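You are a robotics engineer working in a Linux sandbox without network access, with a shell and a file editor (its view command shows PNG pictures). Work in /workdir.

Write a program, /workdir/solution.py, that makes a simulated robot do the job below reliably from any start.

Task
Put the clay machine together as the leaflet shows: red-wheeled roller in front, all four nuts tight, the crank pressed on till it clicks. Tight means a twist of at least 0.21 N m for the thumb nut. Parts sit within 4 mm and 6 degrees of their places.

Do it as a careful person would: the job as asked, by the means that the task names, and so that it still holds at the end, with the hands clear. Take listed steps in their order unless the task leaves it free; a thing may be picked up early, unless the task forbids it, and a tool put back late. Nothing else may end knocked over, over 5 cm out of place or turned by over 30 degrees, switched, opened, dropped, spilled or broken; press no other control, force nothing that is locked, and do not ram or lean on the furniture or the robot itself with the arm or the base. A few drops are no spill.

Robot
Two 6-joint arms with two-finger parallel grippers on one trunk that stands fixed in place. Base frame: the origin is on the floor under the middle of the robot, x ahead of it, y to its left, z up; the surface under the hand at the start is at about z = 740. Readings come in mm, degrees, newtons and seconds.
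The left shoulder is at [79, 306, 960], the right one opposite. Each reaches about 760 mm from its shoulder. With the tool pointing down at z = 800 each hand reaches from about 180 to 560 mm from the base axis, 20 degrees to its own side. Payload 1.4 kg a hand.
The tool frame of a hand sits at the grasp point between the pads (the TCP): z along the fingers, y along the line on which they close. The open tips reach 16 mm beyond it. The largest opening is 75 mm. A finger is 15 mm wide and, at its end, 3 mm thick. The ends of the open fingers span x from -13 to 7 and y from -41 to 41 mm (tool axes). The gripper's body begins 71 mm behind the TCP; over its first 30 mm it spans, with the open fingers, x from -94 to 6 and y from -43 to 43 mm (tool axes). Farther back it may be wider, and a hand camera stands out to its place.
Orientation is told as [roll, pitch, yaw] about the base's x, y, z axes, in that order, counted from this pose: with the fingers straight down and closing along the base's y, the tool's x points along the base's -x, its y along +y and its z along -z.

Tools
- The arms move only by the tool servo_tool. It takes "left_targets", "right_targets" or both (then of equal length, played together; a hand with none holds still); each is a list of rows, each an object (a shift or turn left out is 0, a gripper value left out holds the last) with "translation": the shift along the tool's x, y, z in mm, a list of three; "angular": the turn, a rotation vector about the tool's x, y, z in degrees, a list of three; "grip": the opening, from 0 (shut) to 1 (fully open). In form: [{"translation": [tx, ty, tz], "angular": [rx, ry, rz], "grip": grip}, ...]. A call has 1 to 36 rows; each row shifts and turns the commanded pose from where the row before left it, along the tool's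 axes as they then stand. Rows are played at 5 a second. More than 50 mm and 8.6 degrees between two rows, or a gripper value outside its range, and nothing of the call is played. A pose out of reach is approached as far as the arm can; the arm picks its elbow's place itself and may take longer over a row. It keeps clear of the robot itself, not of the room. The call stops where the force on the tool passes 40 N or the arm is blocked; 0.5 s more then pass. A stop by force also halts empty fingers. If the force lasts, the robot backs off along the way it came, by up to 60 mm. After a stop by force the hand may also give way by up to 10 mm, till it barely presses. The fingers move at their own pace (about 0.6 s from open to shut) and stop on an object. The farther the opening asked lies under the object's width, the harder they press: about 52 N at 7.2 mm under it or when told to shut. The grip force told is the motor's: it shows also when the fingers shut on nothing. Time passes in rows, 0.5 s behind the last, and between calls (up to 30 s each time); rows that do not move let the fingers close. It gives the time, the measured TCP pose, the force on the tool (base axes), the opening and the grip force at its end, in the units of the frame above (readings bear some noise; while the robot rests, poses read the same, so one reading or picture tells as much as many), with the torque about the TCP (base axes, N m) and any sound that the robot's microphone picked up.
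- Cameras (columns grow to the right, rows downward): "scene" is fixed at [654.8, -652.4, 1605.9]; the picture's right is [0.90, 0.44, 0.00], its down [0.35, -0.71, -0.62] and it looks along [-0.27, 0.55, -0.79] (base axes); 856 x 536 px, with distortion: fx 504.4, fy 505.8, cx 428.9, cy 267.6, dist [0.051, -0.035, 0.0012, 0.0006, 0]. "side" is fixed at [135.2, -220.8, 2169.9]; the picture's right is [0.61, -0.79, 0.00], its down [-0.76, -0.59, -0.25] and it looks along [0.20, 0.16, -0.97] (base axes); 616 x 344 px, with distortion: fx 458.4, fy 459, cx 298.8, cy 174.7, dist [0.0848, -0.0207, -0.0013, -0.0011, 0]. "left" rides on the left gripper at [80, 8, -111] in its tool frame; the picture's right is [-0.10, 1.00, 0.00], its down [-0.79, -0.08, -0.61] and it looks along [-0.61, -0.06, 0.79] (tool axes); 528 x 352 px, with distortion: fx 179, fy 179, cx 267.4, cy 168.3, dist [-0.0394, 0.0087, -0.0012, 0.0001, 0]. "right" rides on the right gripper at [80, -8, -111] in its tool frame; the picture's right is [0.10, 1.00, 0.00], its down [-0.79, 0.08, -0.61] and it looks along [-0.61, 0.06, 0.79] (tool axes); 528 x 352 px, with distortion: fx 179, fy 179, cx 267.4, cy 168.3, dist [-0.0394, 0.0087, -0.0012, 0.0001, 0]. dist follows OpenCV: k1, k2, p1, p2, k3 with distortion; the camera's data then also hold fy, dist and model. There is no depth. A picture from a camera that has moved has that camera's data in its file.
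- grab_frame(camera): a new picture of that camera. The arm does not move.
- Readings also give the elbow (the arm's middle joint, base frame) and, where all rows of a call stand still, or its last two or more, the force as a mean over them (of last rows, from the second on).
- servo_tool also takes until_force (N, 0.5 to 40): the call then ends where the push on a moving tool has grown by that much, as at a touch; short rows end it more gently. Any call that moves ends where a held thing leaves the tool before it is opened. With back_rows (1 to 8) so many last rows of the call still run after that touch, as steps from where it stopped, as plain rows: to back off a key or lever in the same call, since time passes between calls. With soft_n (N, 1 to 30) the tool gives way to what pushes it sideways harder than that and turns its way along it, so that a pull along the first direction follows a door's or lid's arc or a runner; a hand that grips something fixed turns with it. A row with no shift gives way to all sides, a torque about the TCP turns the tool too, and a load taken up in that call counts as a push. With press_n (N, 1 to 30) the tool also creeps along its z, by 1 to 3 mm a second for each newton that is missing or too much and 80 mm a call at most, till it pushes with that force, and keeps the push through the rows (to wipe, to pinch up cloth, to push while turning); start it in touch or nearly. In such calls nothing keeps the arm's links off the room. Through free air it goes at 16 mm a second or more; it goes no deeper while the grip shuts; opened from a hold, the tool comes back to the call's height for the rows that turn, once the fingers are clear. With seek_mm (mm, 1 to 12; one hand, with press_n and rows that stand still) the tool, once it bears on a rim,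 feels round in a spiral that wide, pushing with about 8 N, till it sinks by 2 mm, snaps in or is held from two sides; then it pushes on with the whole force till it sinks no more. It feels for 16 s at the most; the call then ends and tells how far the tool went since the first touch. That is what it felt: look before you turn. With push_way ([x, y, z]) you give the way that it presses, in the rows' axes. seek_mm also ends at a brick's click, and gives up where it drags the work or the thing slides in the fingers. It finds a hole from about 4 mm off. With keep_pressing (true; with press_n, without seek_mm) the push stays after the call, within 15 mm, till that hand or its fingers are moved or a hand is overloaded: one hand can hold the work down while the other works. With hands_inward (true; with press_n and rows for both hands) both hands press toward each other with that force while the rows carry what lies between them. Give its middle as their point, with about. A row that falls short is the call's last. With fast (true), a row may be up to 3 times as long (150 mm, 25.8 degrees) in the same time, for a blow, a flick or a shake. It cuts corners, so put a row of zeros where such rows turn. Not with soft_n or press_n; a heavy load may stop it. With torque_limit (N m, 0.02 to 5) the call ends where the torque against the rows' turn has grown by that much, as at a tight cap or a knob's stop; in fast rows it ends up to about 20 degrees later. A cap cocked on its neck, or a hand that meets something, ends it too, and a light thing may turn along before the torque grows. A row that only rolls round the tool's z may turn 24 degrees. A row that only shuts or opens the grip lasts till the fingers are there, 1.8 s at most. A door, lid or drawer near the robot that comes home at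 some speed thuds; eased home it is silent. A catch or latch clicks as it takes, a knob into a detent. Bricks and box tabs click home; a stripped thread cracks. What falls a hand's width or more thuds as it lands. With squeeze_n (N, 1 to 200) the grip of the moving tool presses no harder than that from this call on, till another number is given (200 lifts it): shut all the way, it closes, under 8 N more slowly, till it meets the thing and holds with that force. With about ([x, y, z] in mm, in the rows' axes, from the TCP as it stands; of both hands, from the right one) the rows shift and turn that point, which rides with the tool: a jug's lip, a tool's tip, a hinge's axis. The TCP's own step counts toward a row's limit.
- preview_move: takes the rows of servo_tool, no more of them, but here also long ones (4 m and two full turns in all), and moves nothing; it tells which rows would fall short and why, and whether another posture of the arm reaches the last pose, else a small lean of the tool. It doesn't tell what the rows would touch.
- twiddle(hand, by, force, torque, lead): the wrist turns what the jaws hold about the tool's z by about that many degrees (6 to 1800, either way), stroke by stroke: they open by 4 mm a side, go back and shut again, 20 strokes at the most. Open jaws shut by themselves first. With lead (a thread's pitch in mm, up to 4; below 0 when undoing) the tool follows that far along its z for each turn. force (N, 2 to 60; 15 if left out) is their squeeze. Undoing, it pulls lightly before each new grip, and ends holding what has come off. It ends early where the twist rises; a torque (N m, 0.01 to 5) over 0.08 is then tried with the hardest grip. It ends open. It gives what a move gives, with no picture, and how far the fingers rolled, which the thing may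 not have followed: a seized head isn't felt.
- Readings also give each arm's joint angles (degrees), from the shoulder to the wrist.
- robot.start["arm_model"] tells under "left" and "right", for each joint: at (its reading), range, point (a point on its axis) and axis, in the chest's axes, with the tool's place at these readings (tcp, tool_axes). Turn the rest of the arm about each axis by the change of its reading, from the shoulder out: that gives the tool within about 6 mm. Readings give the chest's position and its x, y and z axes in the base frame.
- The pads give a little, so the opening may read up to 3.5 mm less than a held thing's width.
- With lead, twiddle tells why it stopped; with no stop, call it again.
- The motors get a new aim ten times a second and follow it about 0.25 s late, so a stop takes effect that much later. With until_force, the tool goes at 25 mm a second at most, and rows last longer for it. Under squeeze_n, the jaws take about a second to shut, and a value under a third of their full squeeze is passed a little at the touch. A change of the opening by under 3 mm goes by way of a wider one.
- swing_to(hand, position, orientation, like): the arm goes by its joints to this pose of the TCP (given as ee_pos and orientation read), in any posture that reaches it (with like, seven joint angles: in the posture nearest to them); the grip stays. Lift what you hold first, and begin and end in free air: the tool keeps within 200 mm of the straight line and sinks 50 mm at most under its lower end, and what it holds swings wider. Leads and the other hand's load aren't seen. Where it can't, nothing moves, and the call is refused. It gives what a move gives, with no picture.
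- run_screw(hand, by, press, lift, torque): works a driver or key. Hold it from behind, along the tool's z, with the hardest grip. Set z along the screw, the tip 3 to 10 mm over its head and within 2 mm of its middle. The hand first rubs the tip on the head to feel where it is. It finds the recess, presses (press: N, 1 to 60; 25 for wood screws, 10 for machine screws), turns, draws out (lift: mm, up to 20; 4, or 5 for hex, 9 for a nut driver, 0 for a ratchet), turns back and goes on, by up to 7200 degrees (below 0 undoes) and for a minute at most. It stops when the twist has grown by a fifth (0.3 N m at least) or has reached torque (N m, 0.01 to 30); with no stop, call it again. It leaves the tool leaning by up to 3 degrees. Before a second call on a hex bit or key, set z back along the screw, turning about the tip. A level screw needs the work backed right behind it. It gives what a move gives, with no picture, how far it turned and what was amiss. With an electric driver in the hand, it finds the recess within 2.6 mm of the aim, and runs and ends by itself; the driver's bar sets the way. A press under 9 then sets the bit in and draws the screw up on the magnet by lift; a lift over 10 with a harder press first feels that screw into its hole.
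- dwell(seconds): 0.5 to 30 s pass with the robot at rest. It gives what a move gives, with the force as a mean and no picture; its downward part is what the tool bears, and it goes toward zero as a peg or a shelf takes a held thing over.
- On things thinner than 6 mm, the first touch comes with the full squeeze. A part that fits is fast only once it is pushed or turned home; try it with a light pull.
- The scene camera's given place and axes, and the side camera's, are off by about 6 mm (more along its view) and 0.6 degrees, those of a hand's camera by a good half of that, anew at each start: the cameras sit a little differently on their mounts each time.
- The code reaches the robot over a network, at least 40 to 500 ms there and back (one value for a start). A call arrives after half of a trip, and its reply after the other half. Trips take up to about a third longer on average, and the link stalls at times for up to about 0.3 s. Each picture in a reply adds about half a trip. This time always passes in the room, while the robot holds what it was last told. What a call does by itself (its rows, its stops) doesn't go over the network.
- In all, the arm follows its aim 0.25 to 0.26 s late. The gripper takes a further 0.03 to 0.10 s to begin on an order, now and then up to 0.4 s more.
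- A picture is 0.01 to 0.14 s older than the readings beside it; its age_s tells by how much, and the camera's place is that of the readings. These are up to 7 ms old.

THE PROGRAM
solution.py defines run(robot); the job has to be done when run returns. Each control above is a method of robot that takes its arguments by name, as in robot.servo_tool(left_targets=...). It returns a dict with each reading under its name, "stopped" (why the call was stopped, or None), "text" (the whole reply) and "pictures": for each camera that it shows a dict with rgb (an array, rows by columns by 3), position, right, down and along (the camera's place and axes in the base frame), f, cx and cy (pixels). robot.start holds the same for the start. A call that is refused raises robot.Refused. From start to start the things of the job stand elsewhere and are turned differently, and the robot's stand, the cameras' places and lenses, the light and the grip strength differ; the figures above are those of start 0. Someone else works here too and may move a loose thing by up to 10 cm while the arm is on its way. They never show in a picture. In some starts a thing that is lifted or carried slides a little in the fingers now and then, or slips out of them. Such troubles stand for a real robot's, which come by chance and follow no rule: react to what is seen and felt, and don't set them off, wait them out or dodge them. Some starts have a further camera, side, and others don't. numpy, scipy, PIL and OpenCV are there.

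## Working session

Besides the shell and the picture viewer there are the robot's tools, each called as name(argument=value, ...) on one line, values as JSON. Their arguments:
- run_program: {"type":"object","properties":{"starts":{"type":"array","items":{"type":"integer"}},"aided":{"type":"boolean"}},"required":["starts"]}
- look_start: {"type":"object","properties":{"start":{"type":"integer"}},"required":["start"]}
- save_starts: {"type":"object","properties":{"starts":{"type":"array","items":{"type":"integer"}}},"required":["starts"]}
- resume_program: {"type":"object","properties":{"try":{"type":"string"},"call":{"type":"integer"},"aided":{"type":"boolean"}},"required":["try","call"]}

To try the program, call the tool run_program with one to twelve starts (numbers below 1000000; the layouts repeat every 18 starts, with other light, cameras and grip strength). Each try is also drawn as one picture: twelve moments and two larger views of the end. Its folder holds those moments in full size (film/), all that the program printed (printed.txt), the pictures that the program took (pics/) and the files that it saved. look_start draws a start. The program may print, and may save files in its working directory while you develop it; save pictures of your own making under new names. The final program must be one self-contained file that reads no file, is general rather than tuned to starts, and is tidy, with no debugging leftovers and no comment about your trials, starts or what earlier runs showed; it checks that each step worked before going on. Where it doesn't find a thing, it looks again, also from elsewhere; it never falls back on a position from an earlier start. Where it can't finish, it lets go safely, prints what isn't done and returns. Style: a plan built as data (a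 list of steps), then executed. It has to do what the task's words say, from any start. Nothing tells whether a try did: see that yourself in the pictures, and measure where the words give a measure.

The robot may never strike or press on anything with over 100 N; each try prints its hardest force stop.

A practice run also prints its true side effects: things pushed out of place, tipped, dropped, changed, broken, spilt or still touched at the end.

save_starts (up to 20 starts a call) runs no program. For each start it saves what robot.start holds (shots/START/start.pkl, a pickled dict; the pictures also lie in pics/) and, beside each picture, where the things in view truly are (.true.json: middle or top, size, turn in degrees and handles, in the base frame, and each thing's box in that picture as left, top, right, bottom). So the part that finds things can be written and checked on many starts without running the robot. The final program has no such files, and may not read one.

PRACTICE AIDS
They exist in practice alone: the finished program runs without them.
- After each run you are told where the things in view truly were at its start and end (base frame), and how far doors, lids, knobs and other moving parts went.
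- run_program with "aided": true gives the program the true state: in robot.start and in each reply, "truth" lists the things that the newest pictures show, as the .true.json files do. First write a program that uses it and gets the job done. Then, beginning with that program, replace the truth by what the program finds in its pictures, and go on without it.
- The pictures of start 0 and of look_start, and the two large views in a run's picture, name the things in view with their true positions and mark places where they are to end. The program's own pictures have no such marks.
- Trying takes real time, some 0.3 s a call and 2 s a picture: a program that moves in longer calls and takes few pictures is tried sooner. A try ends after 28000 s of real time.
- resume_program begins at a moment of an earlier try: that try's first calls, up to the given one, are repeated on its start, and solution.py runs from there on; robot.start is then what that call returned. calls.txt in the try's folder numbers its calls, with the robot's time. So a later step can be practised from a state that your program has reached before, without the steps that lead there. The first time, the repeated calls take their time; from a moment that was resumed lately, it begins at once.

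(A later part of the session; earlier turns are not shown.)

run_program(starts=[0,1,2,3,5,6,9,10,12,14,16,17], aided=true)

```text
start 0: the program did not end by itself; ended at 90 s after 25 calls; force stops 0; side effects: none; picture: runs/027_start0/film.png
truly, at the start (base frame, mm): crumb pan middle [394.0, -412.0, 750.0], turned -83.0 degrees; bearing block middle [362.0, 270.0, 754.0], turned -31.0 degrees; roller keeper middle [683.0, -199.0, 752.0], turned 172.0 degrees; tie bar middle [470.0, -375.0, 746.0], turned -92.0 degrees; bearing block middle [504.0, 146.0, 754.0], turned 70.0 degrees; roller keeper middle [670.0, 91.0, 752.0], turned 176.0 degrees; tie bar middle [513.0, -297.0, 746.0], turned 94.0 degrees; drive roller middle [380.0, -182.0, 760.0], turned 4.0 degrees; idle roller middle [440.0, -168.0, 760.0], turned 4.0 degrees; drive cover middle [555.0, 279.0, 791.0], turned 79.0 degrees; crank middle [609.0, -342.0, 750.0], turned -29.0 degrees; thumb nut middle [461.0, 215.0, 748.0], turned -126.0 degrees; thumb nut middle [330.0, 3.0, 748.0], turned -159.0 degrees; thumb nut middle [465.0, 85.0, 748.0], turned -23.0 degrees; thumb nut middle [610.0, 55.0, 748.0], turned -77.0 degrees; roller rest middle [411.0, -176.0, 747.0], turned -86.0 degrees
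truly, at the end (base frame, mm): crumb pan middle [394.0, -412.0, 750.0], turned -83.0 degrees; bearing block middle [362.0, 270.0, 754.0], turned -31.0 degrees; roller keeper middle [683.0, -199.0, 752.0], turned 172.0 degrees; tie bar middle [470.0, -375.0, 746.0], turned -92.0 degrees; bearing block middle [504.0, 146.0, 754.0], turned 70.0 degrees; roller keeper middle [670.0, 91.0, 752.0], turned 176.0 degrees; tie bar middle [513.0, -297.0, 746.0], turned 94.0 degrees; drive roller middle [380.0, -182.0, 760.0], turned 4.0 degrees; idle roller middle [440.0, -168.0, 760.0], turned 4.0 degrees; drive cover middle [555.0, 279.0, 791.0], turned 79.0 degrees; crank middle [609.0, -342.0, 750.0], turned -29.0 degrees; thumb nut middle [461.0, 215.0, 748.0], turned -126.0 degrees; thumb nut middle [330.0, 3.0, 748.0], turned -159.0 degrees; thumb nut middle [465.0, 85.0, 748.0], turned -23.0 degrees; thumb nut middle [610.0, 55.0, 748.0], turned -77.0 degrees; roller rest middle [411.0, -176.0, 747.0], turned -86.0 degrees

start 1: the program ran to its end; ended at 1967 s after 664 calls; force stops 0; side effects: none; picture: runs/027_start1/film.png
truly, at the start (base frame, mm): crumb pan middle [364.0, -328.0, 750.0], turned 112.0 degrees; bearing block middle [689.0, 193.0, 754.0], turned -169.0 degrees; roller keeper middle [490.0, 79.0, 752.0], turned 174.0 degrees; tie bar middle [496.0, -351.0, 746.0], turned 66.0 degrees; bearing block middle [534.0, 264.0, 754.0], turned 111.0 degrees; roller keeper middle [655.0, 60.0, 752.0], turned -89.0 degrees; tie bar middle [641.0, -265.0, 746.0], turned 24.0 degrees; drive roller middle [368.0, -111.0, 760.0], turned -14.0 degrees; idle roller middle [429.0, -115.0, 760.0], turned -14.0 degrees; drive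 cover middle [429.0, 224.0, 791.0], turned -138.0 degrees; crank middle [664.0, -400.0, 750.0], turned 12.0 degrees; thumb nut middle [345.0, 132.0, 748.0], turned -99.0 degrees; thumb nut middle [442.0, 61.0, 748.0], turned -84.0 degrees; thumb nut middle [566.0, 190.0, 748.0], turned -116.0 degrees; thumb nut middle [555.0, 107.0, 748.0], turned -100.0 degrees; roller rest middle [399.0, -115.0, 747.0], turned -104.0 degrees
truly, at the end (base frame, mm): crumb pan middle [561.0, -107.0, 758.0], turned -90.0 degrees; bearing block middle [561.0, -35.0, 814.0], turned -90.0 degrees; roller keeper middle [560.0, -36.0, 828.0], turned 90.0 degrees; tie bar middle [523.0, -111.0, 846.0], turned 90.0 degrees; bearing block middle [561.0, -186.0, 814.0], turned -90.0 degrees; roller keeper middle [561.0, -185.0, 828.0], turned -90.0 degrees; tie bar middle [596.0, -111.0, 846.0], turned 90.0 degrees; drive roller middle [547.0, -114.0, 812.0], turned 0.0 degrees; idle roller middle [574.0, -105.0, 812.0], turned -180.0 degrees; drive cover middle [561.0, -9.0, 799.0], turned -90.0 degrees; crank middle [664.0, -400.0, 750.0], turned 12.0 degrees; thumb nut middle [523.0, -35.0, 860.0], turned 112.0 degrees; thumb nut middle [597.0, -35.0, 860.0], turned -166.0 degrees; thumb nut middle [597.0, -185.0, 860.0], turned -140.0 degrees; thumb nut middle [727.0, -173.0, 748.0], turned -25.0 degrees
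rear right nut: the fingers do not meet the nut
front right nut: no thumb nut is to be seen
front right nut: no thumb nut is to be seen
front right nut: no thumb nut is to be seen
front right nut: no thumb nut is to be seen
front right nut: no thumb nut is to be seen
front right nut: no thumb nut is to be seen
front right nut: no thumb nut is to be seen
front right nut: no thumb nut is to be seen

start 2: the program ran to its end; ended at 1888 s after 676 calls; force stops 0; side effects: mac nut is still touched; picture: runs/027_start2/film.png
truly, at the start (base frame, mm): crumb pan middle [314.0, -283.0, 750.0], turned -91.0 degrees; bearing block middle [420.0, -80.0, 754.0], turned 170.0 degrees; roller keeper middle [591.0, -89.0, 752.0], turned -13.0 degrees; tie bar middle [394.0, -287.0, 746.0], turned -96.0 degrees; bearing block middle [544.0, 344.0, 754.0], turned -76.0 degrees; roller keeper middle [421.0, 280.0, 752.0], turned -4.0 degrees; tie bar middle [499.0, -405.0, 746.0], turned -4.0 degrees; drive roller middle [300.0, 1.0, 760.0], turned -2.0 degrees; idle roller middle [360.0, 9.0, 760.0], turned -2.0 degrees; drive cover middle [495.0, 167.0, 791.0], turned -91.0 degrees; crank middle [522.0, -209.0, 750.0], turned -35.0 degrees; thumb nut middle [314.0, 260.0, 748.0], turned -58.0 degrees; thumb nut middle [304.0, 154.0, 748.0], turned 15.0 degrees; thumb nut middle [516.0, 289.0, 748.0], turned -3.0 degrees; thumb nut middle [555.0, 240.0, 748.0], turned -117.0 degrees; roller rest middle [331.0, 4.0, 747.0], turned -92.0 degrees
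truly, at the end (base frame, mm): crumb pan middle [516.0, -10.0, 761.0], turned 88.0 degrees; bearing block middle [511.0, -86.0, 814.0], turned 90.0 degrees; roller keeper middle [510.0, -85.0, 828.0], turned -90.0 degrees; tie bar middle [547.0, -11.0, 846.0], turned -90.0 degrees; bearing block middle [511.0, 65.0, 814.0], turned -90.0 degrees; roller keeper middle [511.0, 65.0, 828.0], turned -90.0 degrees; tie bar middle [474.0, -9.0, 846.0], turned 90.0 degrees; drive roller middle [497.0, -15.0, 812.0], turned 0.0 degrees; idle roller middle [524.0, -4.0, 812.0], turned -180.0 degrees; drive cover middle [510.0, 93.0, 799.0], turned -90.0 degrees; crank middle [522.0, -209.0, 750.0], turned -35.0 degrees; thumb nut middle [314.0, 260.0, 748.0], turned -58.0 degrees; thumb nut middle [304.0, 154.0, 748.0], turned 15.0 degrees; thumb nut middle [229.0, 459.0, 997.0], turned 25.0 degrees; thumb nut middle [547.0, 65.0, 860.0], turned -134.0 degrees; stepping stone middle [550.0, -585.0, 747.0], turned -90.0 degrees
rear left nut: the left arm cannot reach there
rear left nut: the thumb nut does not go in
rear left nut: the thumb nut does not go in
rear left nut: the thumb nut does not go in
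rear left nut: the left arm was stopped (stopped in row 8 (left hand): the held thing left the tool; the 
rear left nut: the thumb nut does not go in
rear left nut: the thumb nut does not go in
rear left nut: the thumb nut does not go in

start 3: the program ran to its end; ended at 902 s after 264 calls; force stops 0; side effects: none; picture: runs/027_start3/film.png
truly, at the start (base frame, mm): crumb pan middle [441.0, 188.0, 750.0], turned 147.0 degrees; bearing block middle [32.0, 551.0, 754.0], turned 68.0 degrees; roller keeper middle [239.0, 696.0, 752.0], turned -180.0 degrees; tie bar middle [553.0, 406.0, 746.0], turned 94.0 degrees; bearing block middle [378.0, 633.0, 754.0], turned -160.0 degrees; roller keeper middle [169.0, 644.0, 752.0], turned -151.0 degrees; tie bar middle [586.0, 206.0, 746.0], turned 140.0 degrees; drive roller middle [259.0, 313.0, 760.0], turned 47.0 degrees; idle roller middle [293.0, 363.0, 760.0], turned 47.0 degrees; drive cover middle [132.0, 475.0, 791.0], turned -28.0 degrees; crank middle [648.0, 288.0, 750.0], turned 30.0 degrees; thumb nut middle [120.0, 562.0, 748.0], turned -6.0 degrees; thumb nut middle [182.0, 436.0, 748.0], turned -48.0 degrees; thumb nut middle [120.0, 734.0, 748.0], turned 99.0 degrees; thumb nut middle [282.0, 592.0, 748.0], turned -17.0 degrees; roller rest middle [277.0, 338.0, 747.0], turned -43.0 degrees
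truly, at the end (base frame, mm): crumb pan middle [401.0, 462.0, 758.0], turned 135.0 degrees; bearing block middle [456.0, 406.0, 814.0], turned -45.0 degrees; roller keeper middle [239.0, 696.0, 752.0], turned -180.0 degrees; tie bar middle [553.0, 406.0, 746.0], turned 94.0 degrees; bearing block middle [349.0, 513.0, 814.0], turned 135.0 degrees; roller keeper middle [169.0, 644.0, 752.0], turned -151.0 degrees; tie bar middle [586.0, 206.0, 746.0], turned 140.0 degrees; drive roller middle [395.0, 447.0, 812.0], turned 45.0 degrees; idle roller middle [408.0, 473.0, 812.0], turned 45.0 degrees; drive cover middle [132.0, 475.0, 791.0], turned -28.0 degrees; crank middle [648.0, 288.0, 750.0], turned 30.0 degrees; thumb nut middle [120.0, 562.0, 748.0], turned -6.0 degrees; thumb nut middle [182.0, 436.0, 748.0], turned -48.0 degrees; thumb nut middle [120.0, 734.0, 748.0], turned 99.0 degrees; thumb nut middle [282.0, 592.0, 748.0], turned -17.0 degrees; roller rest middle [276.0, 336.0, 747.0], turned -44.0 degrees
drive cover: no drive cover is to be seen
drive cover: no drive cover is to be seen
drive cover: no drive cover is to be seen
drive cover: no drive cover is to be seen
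drive cover: no drive cover is to be seen
drive cover: no drive cover is to be seen
drive cover: no drive cover is to be seen
drive cover: no drive cover is to be seen

start 5: the program ran to its end; ended at 635 s after 199 calls; force stops 0; side effects: none; picture: runs/027_start5/film.png
truly, at the start (base frame, mm): crumb pan middle [386.0, -314.0, 750.0], turned -149.0 degrees; bearing block middle [521.0, 402.0, 754.0], turned 66.0 degrees; roller keeper middle [432.0, 139.0, 752.0], turned 118.0 degrees; tie bar middle [488.0, -282.0, 746.0], turned -87.0 degrees; bearing block middle [454.0, 257.0, 754.0], turned 80.0 degrees; roller keeper middle [494.0, 328.0, 752.0], turned -95.0 degrees; tie bar middle [545.0, -243.0, 746.0], turned 77.0 degrees; drive roller middle [371.0, -39.0, 760.0], turned 13.0 degrees; idle roller middle [427.0, -15.0, 760.0], turned 13.0 degrees; drive cover middle [737.0, 368.0, 791.0], turned 52.0 degrees; crank middle [637.0, -300.0, 750.0], turned 28.0 degrees; thumb nut middle [320.0, 243.0, 748.0], turned -82.0 degrees; thumb nut middle [334.0, 154.0, 748.0], turned 129.0 degrees; thumb nut middle [570.0, 219.0, 748.0], turned 109.0 degrees; thumb nut middle [584.0, 167.0, 748.0], turned -164.0 degrees; roller rest middle [400.0, -28.0, 747.0], turned -76.0 degrees
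truly, at the end (base frame, mm): crumb pan middle [559.0, -9.0, 758.0], turned -90.0 degrees; bearing block middle [559.0, -86.0, 814.0], turned 90.0 degrees; roller keeper middle [432.0, 139.0, 752.0], turned 118.0 degrees; tie bar middle [488.0, -282.0, 746.0], turned -87.0 degrees; bearing block middle [559.0, 65.0, 814.0], turned 90.0 degrees; roller keeper middle [494.0, 328.0, 752.0], turned -95.0 degrees; tie bar middle [545.0, -243.0, 746.0], turned 77.0 degrees; drive roller middle [545.0, -15.0, 812.0], turned 0.0 degrees; idle roller middle [573.0, -4.0, 812.0], turned 0.0 degrees; drive cover middle [737.0, 368.0, 791.0], turned 52.0 degrees; crank middle [637.0, -300.0, 750.0], turned 28.0 degrees; thumb nut middle [320.0, 243.0, 748.0], turned -82.0 degrees; thumb nut middle [334.0, 154.0, 748.0], turned 129.0 degrees; thumb nut middle [570.0, 219.0, 748.0], turned 109.0 degrees; thumb nut middle [584.0, 167.0, 748.0], turned -164.0 degrees
crumb pan: the right arm cannot reach there
crumb pan: the crumb pan is not where it was
crumb pan: the crumb pan is not where it was
crumb pan: the right arm cannot reach there
drive cover: no hand can bring the drive cover to its place
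drive cover: no hand can bring the drive cover to its place
drive cover: no hand can bring the drive cover to its place
drive cover: no hand can bring the drive cover to its place
drive cover: no hand can bring the drive cover to its place
drive cover: no hand can bring the drive cover to its place
drive cover: no hand can bring the drive cover to its place
drive cover: no hand can bring the drive cover to its place

start 6: the program ran to its end; ended at 654 s after 215 calls; force stops 0; side effects: none; picture: runs/027_start6/film.png
truly, at the start (base frame, mm): crumb pan middle [335.0, -418.0, 750.0], turned -78.0 degrees; bearing block middle [599.0, 87.0, 754.0], turned -82.0 degrees; roller keeper middle [614.0, -8.0, 752.0], turned 7.0 degrees; tie bar middle [421.0, -308.0, 746.0], turned 99.0 degrees; bearing block middle [436.0, 272.0, 754.0], turned 6.0 degrees; roller keeper middle [656.0, -215.0, 752.0], turned -171.0 degrees; tie bar middle [510.0, -372.0, 746.0], turned -88.0 degrees; drive roller middle [289.0, -128.0, 760.0], turned -5.0 degrees; idle roller middle [349.0, -122.0, 760.0], turned -5.0 degrees; drive cover middle [499.0, 89.0, 791.0], turned -114.0 degrees; crank middle [673.0, -354.0, 750.0], turned -13.0 degrees; thumb nut middle [321.0, 129.0, 748.0], turned -111.0 degrees; thumb nut middle [270.0, 42.0, 748.0], turned -95.0 degrees; thumb nut middle [491.0, 214.0, 748.0], turned -110.0 degrees; thumb nut middle [535.0, 155.0, 748.0], turned -62.0 degrees; roller rest middle [320.0, -126.0, 747.0], turned -95.0 degrees
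truly, at the end (base frame, mm): crumb pan middle [511.0, -110.0, 758.0], turned 90.0 degrees; bearing block middle [599.0, 87.0, 754.0], turned -82.0 degrees; roller keeper middle [614.0, -8.0, 752.0], turned 7.0 degrees; tie bar middle [421.0, -308.0, 746.0], turned 99.0 degrees; bearing block middle [511.0, -35.0, 814.0], turned 90.0 degrees; roller keeper middle [656.0, -215.0, 752.0], turned -171.0 degrees; tie bar middle [510.0, -372.0, 746.0], turned -88.0 degrees; drive roller middle [289.0, -128.0, 760.0], turned -5.0 degrees; idle roller middle [349.0, -122.0, 760.0], turned -5.0 degrees; drive cover middle [499.0, 89.0, 791.0], turned -114.0 degrees; crank middle [673.0, -354.0, 750.0], turned -13.0 degrees; thumb nut middle [321.0, 129.0, 748.0], turned -111.0 degrees; thumb nut middle [270.0, 42.0, 748.0], turned -95.0 degrees; thumb nut middle [491.0, 214.0, 748.0], turned -110.0 degrees; thumb nut middle [535.0, 155.0, 748.0], turned -62.0 degrees; roller rest middle [320.0, -126.0, 747.0], turned -95.0 degrees
right bearing block: the bearing block is not where it was
right bearing block: the bearing block is not where it was
right bearing block: no bearing block is to be seen
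right bearing block: no bearing block is to be seen
right bearing block: no bearing block is to be seen
right bearing block: no bearing block is to be seen
right bearing block: no bearing block is to be seen
right bearing block: no bearing block is to be seen

start 9: the program ran to its end; ended at 1118 s after 281 calls; force stops 0; side effects: none; picture: runs/027_start9/film.png
truly, at the start (base frame, mm): crumb pan middle [364.0, -396.0, 750.0], turned 93.0 degrees; bearing block middle [445.0, 43.0, 754.0], turned -96.0 degrees; roller keeper middle [675.0, -115.0, 752.0], turned 140.0 degrees; tie bar middle [560.0, -300.0, 746.0], turned 176.0 degrees; bearing block middle [539.0, 269.0, 754.0], turned 99.0 degrees; roller keeper middle [610.0, -2.0, 752.0], turned -97.0 degrees; tie bar middle [495.0, -474.0, 746.0], turned 98.0 degrees; drive roller middle [349.0, -174.0, 760.0], turned -10.0 degrees; idle roller middle [410.0, -174.0, 760.0], turned -10.0 degrees; drive cover middle [652.0, 137.0, 791.0], turned 12.0 degrees; crank middle [634.0, -466.0, 750.0], turned 26.0 degrees; thumb nut middle [402.0, 169.0, 748.0], turned -62.0 degrees; thumb nut middle [476.0, -64.0, 748.0], turned -100.0 degrees; thumb nut middle [474.0, 204.0, 748.0], turned -55.0 degrees; thumb nut middle [590.0, 68.0, 748.0], turned -116.0 degrees; roller rest middle [380.0, -176.0, 747.0], turned -100.0 degrees
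truly, at the end (base frame, mm): crumb pan middle [566.0, -160.0, 761.0], turned -93.0 degrees; bearing block middle [561.0, -85.0, 814.0], turned -90.0 degrees; roller keeper middle [675.0, -115.0, 752.0], turned 140.0 degrees; tie bar middle [560.0, -300.0, 746.0], turned 176.0 degrees; bearing block middle [561.0, -236.0, 814.0], turned -90.0 degrees; roller keeper middle [561.0, -85.0, 828.0], turned -90.0 degrees; tie bar middle [495.0, -474.0, 746.0], turned 98.0 degrees; drive roller middle [547.0, -165.0, 812.0], turned 0.0 degrees; idle roller middle [574.0, -153.0, 812.0], turned 0.0 degrees; drive cover middle [559.0, -56.0, 799.0], turned -90.0 degrees; crank middle [634.0, -466.0, 750.0], turned 26.0 degrees; thumb nut middle [402.0, 169.0, 748.0], turned -62.0 degrees; thumb nut middle [476.0, -64.0, 748.0], turned -100.0 degrees; thumb nut middle [474.0, 204.0, 748.0], turned -55.0 degrees; thumb nut middle [590.0, 68.0, 748.0], turned -116.0 degrees; roller rest middle [378.0, -175.0, 747.0], turned -100.0 degrees
right roller keeper: the roller keeper is not where it was
right roller keeper: the roller keeper is not where it was
right roller keeper: the roller keeper is not where it was
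right roller keeper: no hand can bring the roller keeper to its place
right roller keeper: no hand can bring the roller keeper to its place
right roller keeper: no hand can bring the roller keeper to its place
right roller keeper: no hand can bring the roller keeper to its place
right roller keeper: no hand can bring the roller keeper to its place

start 10: the program ran to its end; ended at 976 s after 272 calls; force stops 0; side effects: mac bar is still touched; picture: runs/027_start10/film.png
truly, at the start (base frame, mm): crumb pan middle [321.0, -152.0, 750.0], turned 173.0 degrees; bearing block middle [639.0, 338.0, 754.0], turned -20.0 degrees; roller keeper middle [624.0, 135.0, 752.0], turned 133.0 degrees; tie bar middle [476.0, -197.0, 746.0], turned -115.0 degrees; bearing block middle [368.0, 263.0, 754.0], turned -179.0 degrees; roller keeper middle [518.0, 350.0, 752.0], turned 112.0 degrees; tie bar middle [659.0, -51.0, 746.0], turned 88.0 degrees; drive roller middle [306.0, 22.0, 760.0], turned 8.0 degrees; idle roller middle [364.0, 41.0, 760.0], turned 8.0 degrees; drive cover middle [525.0, 279.0, 791.0], turned -96.0 degrees; crank middle [633.0, -195.0, 750.0], turned -11.0 degrees; thumb nut middle [308.0, 432.0, 748.0], turned -15.0 degrees; thumb nut middle [294.0, 207.0, 748.0], turned 31.0 degrees; thumb nut middle [557.0, 421.0, 748.0], turned -167.0 degrees; thumb nut middle [563.0, 206.0, 748.0], turned -103.0 degrees; roller rest middle [336.0, 31.0, 747.0], turned -82.0 degrees
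truly, at the end (base frame, mm): crumb pan middle [510.0, 43.0, 758.0], turned 90.0 degrees; bearing block middle [510.0, -36.0, 814.0], turned -90.0 degrees; roller keeper middle [510.0, -36.0, 828.0], turned 90.0 degrees; tie bar middle [547.0, 39.0, 846.0], turned -90.0 degrees; bearing block middle [511.0, 116.0, 814.0], turned 90.0 degrees; roller keeper middle [510.0, 115.0, 828.0], turned 90.0 degrees; tie bar middle [228.0, -467.0, 991.0], turned -42.0 degrees; drive roller middle [496.0, 35.0, 812.0], turned 0.0 degrees; idle roller middle [524.0, 48.0, 812.0], turned 0.0 degrees; drive cover middle [510.0, 144.0, 799.0], turned -90.0 degrees; crank middle [633.0, -195.0, 750.0], turned -11.0 degrees; thumb nut middle [308.0, 432.0, 748.0], turned -15.0 degrees; thumb nut middle [294.0, 207.0, 748.0], turned 31.0 degrees; thumb nut middle [557.0, 421.0, 748.0], turned -167.0 degrees; thumb nut middle [563.0, 206.0, 748.0], turned -103.0 degrees; stepping stone middle [550.0, -535.0, 747.0], turned -90.0 degrees
front tie bar: the tie bar does not sit in the fingers as it should
front tie bar: the right arm cannot reach there
front tie bar: the right arm cannot reach there
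front tie bar: the right arm cannot reach there
front tie bar: the right arm cannot reach there
front tie bar: the right arm cannot reach there
front tie bar: the right arm cannot reach there
front tie bar: the right arm cannot reach there

start 12: the program ran to its end; ended at 2802 s after 657 calls; force stops 0; side effects: none; picture: runs/027_start12/film.png
truly, at the start (base frame, mm): crumb pan middle [365.0, -237.0, 750.0], turned -76.0 degrees; bearing block middle [433.0, 203.0, 754.0], turned 98.0 degrees; roller keeper middle [454.0, 393.0, 752.0], turned 105.0 degrees; tie bar middle [472.0, -243.0, 746.0], turned -86.0 degrees; bearing block middle [614.0, 270.0, 754.0], turned 33.0 degrees; roller keeper middle [590.0, 392.0, 752.0], turned -80.0 degrees; tie bar middle [527.0, -315.0, 746.0], turned -78.0 degrees; drive roller middle [376.0, -13.0, 760.0], turned 3.0 degrees; idle roller middle [435.0, 1.0, 760.0], turned 3.0 degrees; drive cover middle [451.0, 286.0, 791.0], turned 98.0 degrees; crank middle [628.0, -208.0, 750.0], turned 20.0 degrees; thumb nut middle [325.0, 323.0, 748.0], turned -95.0 degrees; thumb nut middle [462.0, 136.0, 748.0], turned -71.0 degrees; thumb nut middle [708.0, 198.0, 748.0], turned -34.0 degrees; thumb nut middle [556.0, 157.0, 748.0], turned -65.0 degrees; roller rest middle [406.0, -7.0, 747.0], turned -87.0 degrees
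truly, at the end (base frame, mm): crumb pan middle [565.0, -9.0, 761.0], turned -91.0 degrees; bearing block middle [560.0, 64.0, 814.0], turned 90.0 degrees; roller keeper middle [560.0, -85.0, 828.0], turned -90.0 degrees; tie bar middle [523.0, -11.0, 846.0], turned 90.0 degrees; bearing block middle [560.0, -86.0, 814.0], turned -90.0 degrees; roller keeper middle [559.0, 64.0, 828.0], turned -90.0 degrees; tie bar middle [596.0, -11.0, 846.0], turned 90.0 degrees; drive roller middle [546.0, -15.0, 812.0], turned 0.0 degrees; idle roller middle [574.0, -4.0, 812.0], turned 0.0 degrees; drive cover middle [554.0, 149.0, 772.0], turned -110.0 degrees; crank middle [628.0, -208.0, 750.0], turned 20.0 degrees; thumb nut middle [523.0, 65.0, 860.0], turned 132.0 degrees; thumb nut middle [597.0, 65.0, 860.0], turned -85.0 degrees; thumb nut middle [710.0, 196.0, 753.0], turned -17.0 degrees
crumb pan: the fingers closed to 2 mm on the crumb pan
crumb pan: the crumb pan is not where it was
right bearing block: the bearing block is not where it was
rear left nut: the thumb nut is not where it was
rear right nut: the thumb nut is not where it was
rear right nut: the fingers closed to 16 mm on the thumb nut
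rear right nut: the thumb nut is not where it was
rear right nut: the thumb nut is not where it was
rear right nut: the thumb nut is not where it was
rear right nut: no thumb nut is to be seen
rear right nut: no thumb nut is to be seen
rear right nut: no thumb nut is to be seen

start 14: the program ran to its end; ended at 676 s after 182 calls; force stops 0; side effects: mac cover is still touched; picture: runs/027_start14/film.png
truly, at the start (base frame, mm): crumb pan middle [325.0, -433.0, 750.0], turned -129.0 degrees; bearing block middle [382.0, 133.0, 754.0], turned -141.0 degrees; roller keeper middle [599.0, -67.0, 752.0], turned -174.0 degrees; tie bar middle [373.0, -259.0, 746.0], turned -17.0 degrees; bearing block middle [700.0, 224.0, 754.0], turned 154.0 degrees; roller keeper middle [557.0, 298.0, 752.0], turned -52.0 degrees; tie bar middle [505.0, -435.0, 746.0], turned -21.0 degrees; drive roller middle [304.0, -47.0, 760.0], turned -6.0 degrees; idle roller middle [364.0, -43.0, 760.0], turned -6.0 degrees; drive cover middle [397.0, 267.0, 791.0], turned 146.0 degrees; crank middle [541.0, -326.0, 750.0], turned 19.0 degrees; thumb nut middle [411.0, 365.0, 748.0], turned -89.0 degrees; thumb nut middle [286.0, 168.0, 748.0], turned 164.0 degrees; thumb nut middle [543.0, 197.0, 748.0], turned -97.0 degrees; thumb nut middle [598.0, 44.0, 748.0], turned -68.0 degrees; roller rest middle [335.0, -46.0, 747.0], turned -96.0 degrees
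truly, at the end (base frame, mm): crumb pan middle [511.0, -58.0, 758.0], turned 90.0 degrees; bearing block middle [509.0, 15.0, 814.0], turned -90.0 degrees; roller keeper middle [599.0, -67.0, 752.0], turned -174.0 degrees; tie bar middle [373.0, -259.0, 746.0], turned -17.0 degrees; bearing block middle [509.0, -136.0, 814.0], turned 90.0 degrees; roller keeper middle [557.0, 298.0, 752.0], turned -52.0 degrees; tie bar middle [505.0, -435.0, 746.0], turned -21.0 degrees; drive roller middle [495.0, -65.0, 812.0], turned 0.0 degrees; idle roller middle [523.0, -55.0, 812.0], turned 0.0 degrees; drive cover middle [221.0, 458.0, 958.0], turned -69.0 degrees; crank middle [541.0, -326.0, 750.0], turned 19.0 degrees; thumb nut middle [411.0, 365.0, 748.0], turned -89.0 degrees; thumb nut middle [286.0, 168.0, 748.0], turned 164.0 degrees; thumb nut middle [543.0, 197.0, 748.0], turned -97.0 degrees; thumb nut middle [598.0, 44.0, 748.0], turned -68.0 degrees; stepping stone middle [550.0, -635.0, 747.0], turned -90.0 degrees
crumb pan: the fingers closed to 0 mm on the crumb pan
crumb pan: the crumb pan is not where it was
crumb pan: the crumb pan is not where it was
crumb pan: the crumb pan is not where it was
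drive cover: the drive cover does not sit in the fingers as it should
drive cover: the left arm cannot reach there
drive cover: the left arm cannot reach there
drive cover: the left arm cannot reach there
drive cover: the left arm cannot reach there
drive cover: the left arm cannot reach there
drive cover: the left arm cannot reach there
drive cover: the left arm cannot reach there

start 16: the program ran to its end; ended at 1939 s after 616 calls; force stops 0; side effects: none; picture: runs/027_start16/film.png
truly, at the start (base frame, mm): crumb pan middle [295.0, -232.0, 750.0], turned -85.0 degrees; bearing block middle [508.0, 368.0, 754.0], turned 144.0 degrees; roller keeper middle [622.0, 191.0, 752.0], turned -20.0 degrees; tie bar middle [412.0, -242.0, 746.0], turned 106.0 degrees; bearing block middle [421.0, 257.0, 754.0], turned -111.0 degrees; roller keeper middle [688.0, 333.0, 752.0], turned -1.0 degrees; tie bar middle [500.0, -272.0, 746.0], turned 81.0 degrees; drive roller middle [296.0, -41.0, 760.0], turned -13.0 degrees; idle roller middle [357.0, -44.0, 760.0], turned -13.0 degrees; drive cover middle [393.0, 382.0, 791.0], turned 53.0 degrees; crank middle [578.0, -194.0, 750.0], turned -8.0 degrees; thumb nut middle [387.0, 187.0, 748.0], turned -62.0 degrees; thumb nut middle [357.0, 115.0, 748.0], turned 4.0 degrees; thumb nut middle [504.0, 228.0, 748.0], turned 23.0 degrees; thumb nut middle [559.0, 152.0, 748.0], turned -59.0 degrees; roller rest middle [327.0, -44.0, 747.0], turned -103.0 degrees
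truly, at the end (base frame, mm): crumb pan middle [510.0, -11.0, 758.0], turned -90.0 degrees; bearing block middle [510.0, -86.0, 814.0], turned 90.0 degrees; roller keeper middle [510.0, 65.0, 828.0], turned 90.0 degrees; tie bar middle [472.0, -10.0, 846.0], turned -90.0 degrees; bearing block middle [509.0, 65.0, 814.0], turned -90.0 degrees; roller keeper middle [510.0, -85.0, 828.0], turned -90.0 degrees; tie bar middle [547.0, -11.0, 846.0], turned 90.0 degrees; drive roller middle [496.0, -13.0, 812.0], turned -180.0 degrees; idle roller middle [523.0, -3.0, 812.0], turned 0.0 degrees; drive cover middle [510.0, 92.0, 799.0], turned -90.0 degrees; crank middle [496.0, -131.0, 787.0], turned 177.0 degrees; thumb nut middle [547.0, -85.0, 860.0], turned -172.0 degrees; thumb nut middle [473.0, 65.0, 860.0], turned -24.0 degrees; thumb nut middle [473.0, -85.0, 860.0], turned -54.0 degrees; thumb nut middle [547.0, 65.0, 860.0], turned 10.0 degrees; stepping stone middle [550.0, -585.0, 747.0], turned -90.0 degrees

start 17: the program ran to its end; ended at 2625 s after 795 calls; force stops 0; side effects: none; picture: runs/027_start17/film.png
truly, at the start (base frame, mm): crumb pan middle [372.0, -422.0, 750.0], turned 63.0 degrees; bearing block middle [442.0, 149.0, 754.0], turned -88.0 degrees; roller keeper middle [415.0, 231.0, 752.0], turned -51.0 degrees; tie bar middle [490.0, -276.0, 746.0], turned -89.0 degrees; bearing block middle [544.0, 158.0, 754.0], turned -155.0 degrees; roller keeper middle [659.0, 342.0, 752.0], turned -103.0 degrees; tie bar middle [532.0, -241.0, 746.0], turned -94.0 degrees; drive roller middle [344.0, -85.0, 760.0], turned -9.0 degrees; idle roller middle [405.0, -84.0, 760.0], turned -9.0 degrees; drive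 cover middle [387.0, 342.0, 791.0], turned -136.0 degrees; crank middle [642.0, -275.0, 750.0], turned 13.0 degrees; thumb nut middle [328.0, 260.0, 748.0], turned -103.0 degrees; thumb nut middle [332.0, 83.0, 748.0], turned -102.0 degrees; thumb nut middle [684.0, 274.0, 748.0], turned 9.0 degrees; thumb nut middle [650.0, 143.0, 748.0], turned 61.0 degrees; roller rest middle [375.0, -86.0, 747.0], turned -99.0 degrees
truly, at the end (base frame, mm): crumb pan middle [566.0, -59.0, 761.0], turned 90.0 degrees; bearing block middle [560.0, -135.0, 814.0], turned -90.0 degrees; roller keeper middle [560.0, 15.0, 828.0], turned -90.0 degrees; tie bar middle [522.0, -60.0, 846.0], turned -90.0 degrees; bearing block middle [560.0, 14.0, 814.0], turned -90.0 degrees; roller keeper middle [561.0, -135.0, 828.0], turned -90.0 degrees; tie bar middle [597.0, -60.0, 846.0], turned -90.0 degrees; drive roller middle [547.0, -64.0, 812.0], turned 180.0 degrees; idle roller middle [574.0, -53.0, 812.0], turned 180.0 degrees; drive cover middle [560.0, 41.0, 799.0], turned -90.0 degrees; crank middle [545.0, -182.0, 787.0], turned 180.0 degrees; thumb nut middle [597.0, -135.0, 860.0], turned 149.0 degrees; thumb nut middle [523.0, 15.0, 860.0], turned 1.0 degrees; thumb nut middle [523.0, -135.0, 860.0], turned -64.0 degrees; thumb nut middle [597.0, 15.0, 860.0], turned 49.0 degrees
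drive cover: the fingers closed to 32 mm on the drive cover
```

```bash
cd /workdir; ls runs | tail -20; wc -l src/*
```

```text
025_start16
025_start5
026_start0
026_start13
026_start16
026_start3
026_start5
026_start9
027_start0
027_start1
027_start10
027_start12
027_start14
027_start16
027_start17
027_start2
027_start3
027_start5
027_start6
027_start9
    8 src/00_head.py
  210 src/10_geometry.py
   71 src/20_linkage.py
  108 src/22_drive.py
  112 src/25_shapes.py
   68 src/27_parts.py
  189 src/30_view.py
   74 src/32_calibration.py
  181 src/35_finding.py
  106 src/40_hand.py
  152 src/45_grasps.py
  204 src/50_bench.py
  191 src/60_handling.py
   94 src/65_nuts.py
   39 src/70_crank.py
   82 src/80_plan.py
 1889 total
```

```bash
cd /workdir; cat runs/027_start0/printed.txt | tail -30; ls runs/027_start0; cat runs/027_start0/calls.txt | tail; cat runs/027_start0/said.txt
```

```text
calls.txt
film
film.png
pics
printed.txt
solution.py
16 67.2 s servo_tool
17 67.5 s grab_frame
18 72.5 s servo_tool
19 72.7 s grab_frame
20 79.8 s servo_tool
21 80.1 s grab_frame
22 85.2 s servo_tool
23 85.5 s grab_frame
24 89.5 s servo_tool
25 89.8 s grab_framecat: runs/027_start0/said.txt: No such file or directory
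```

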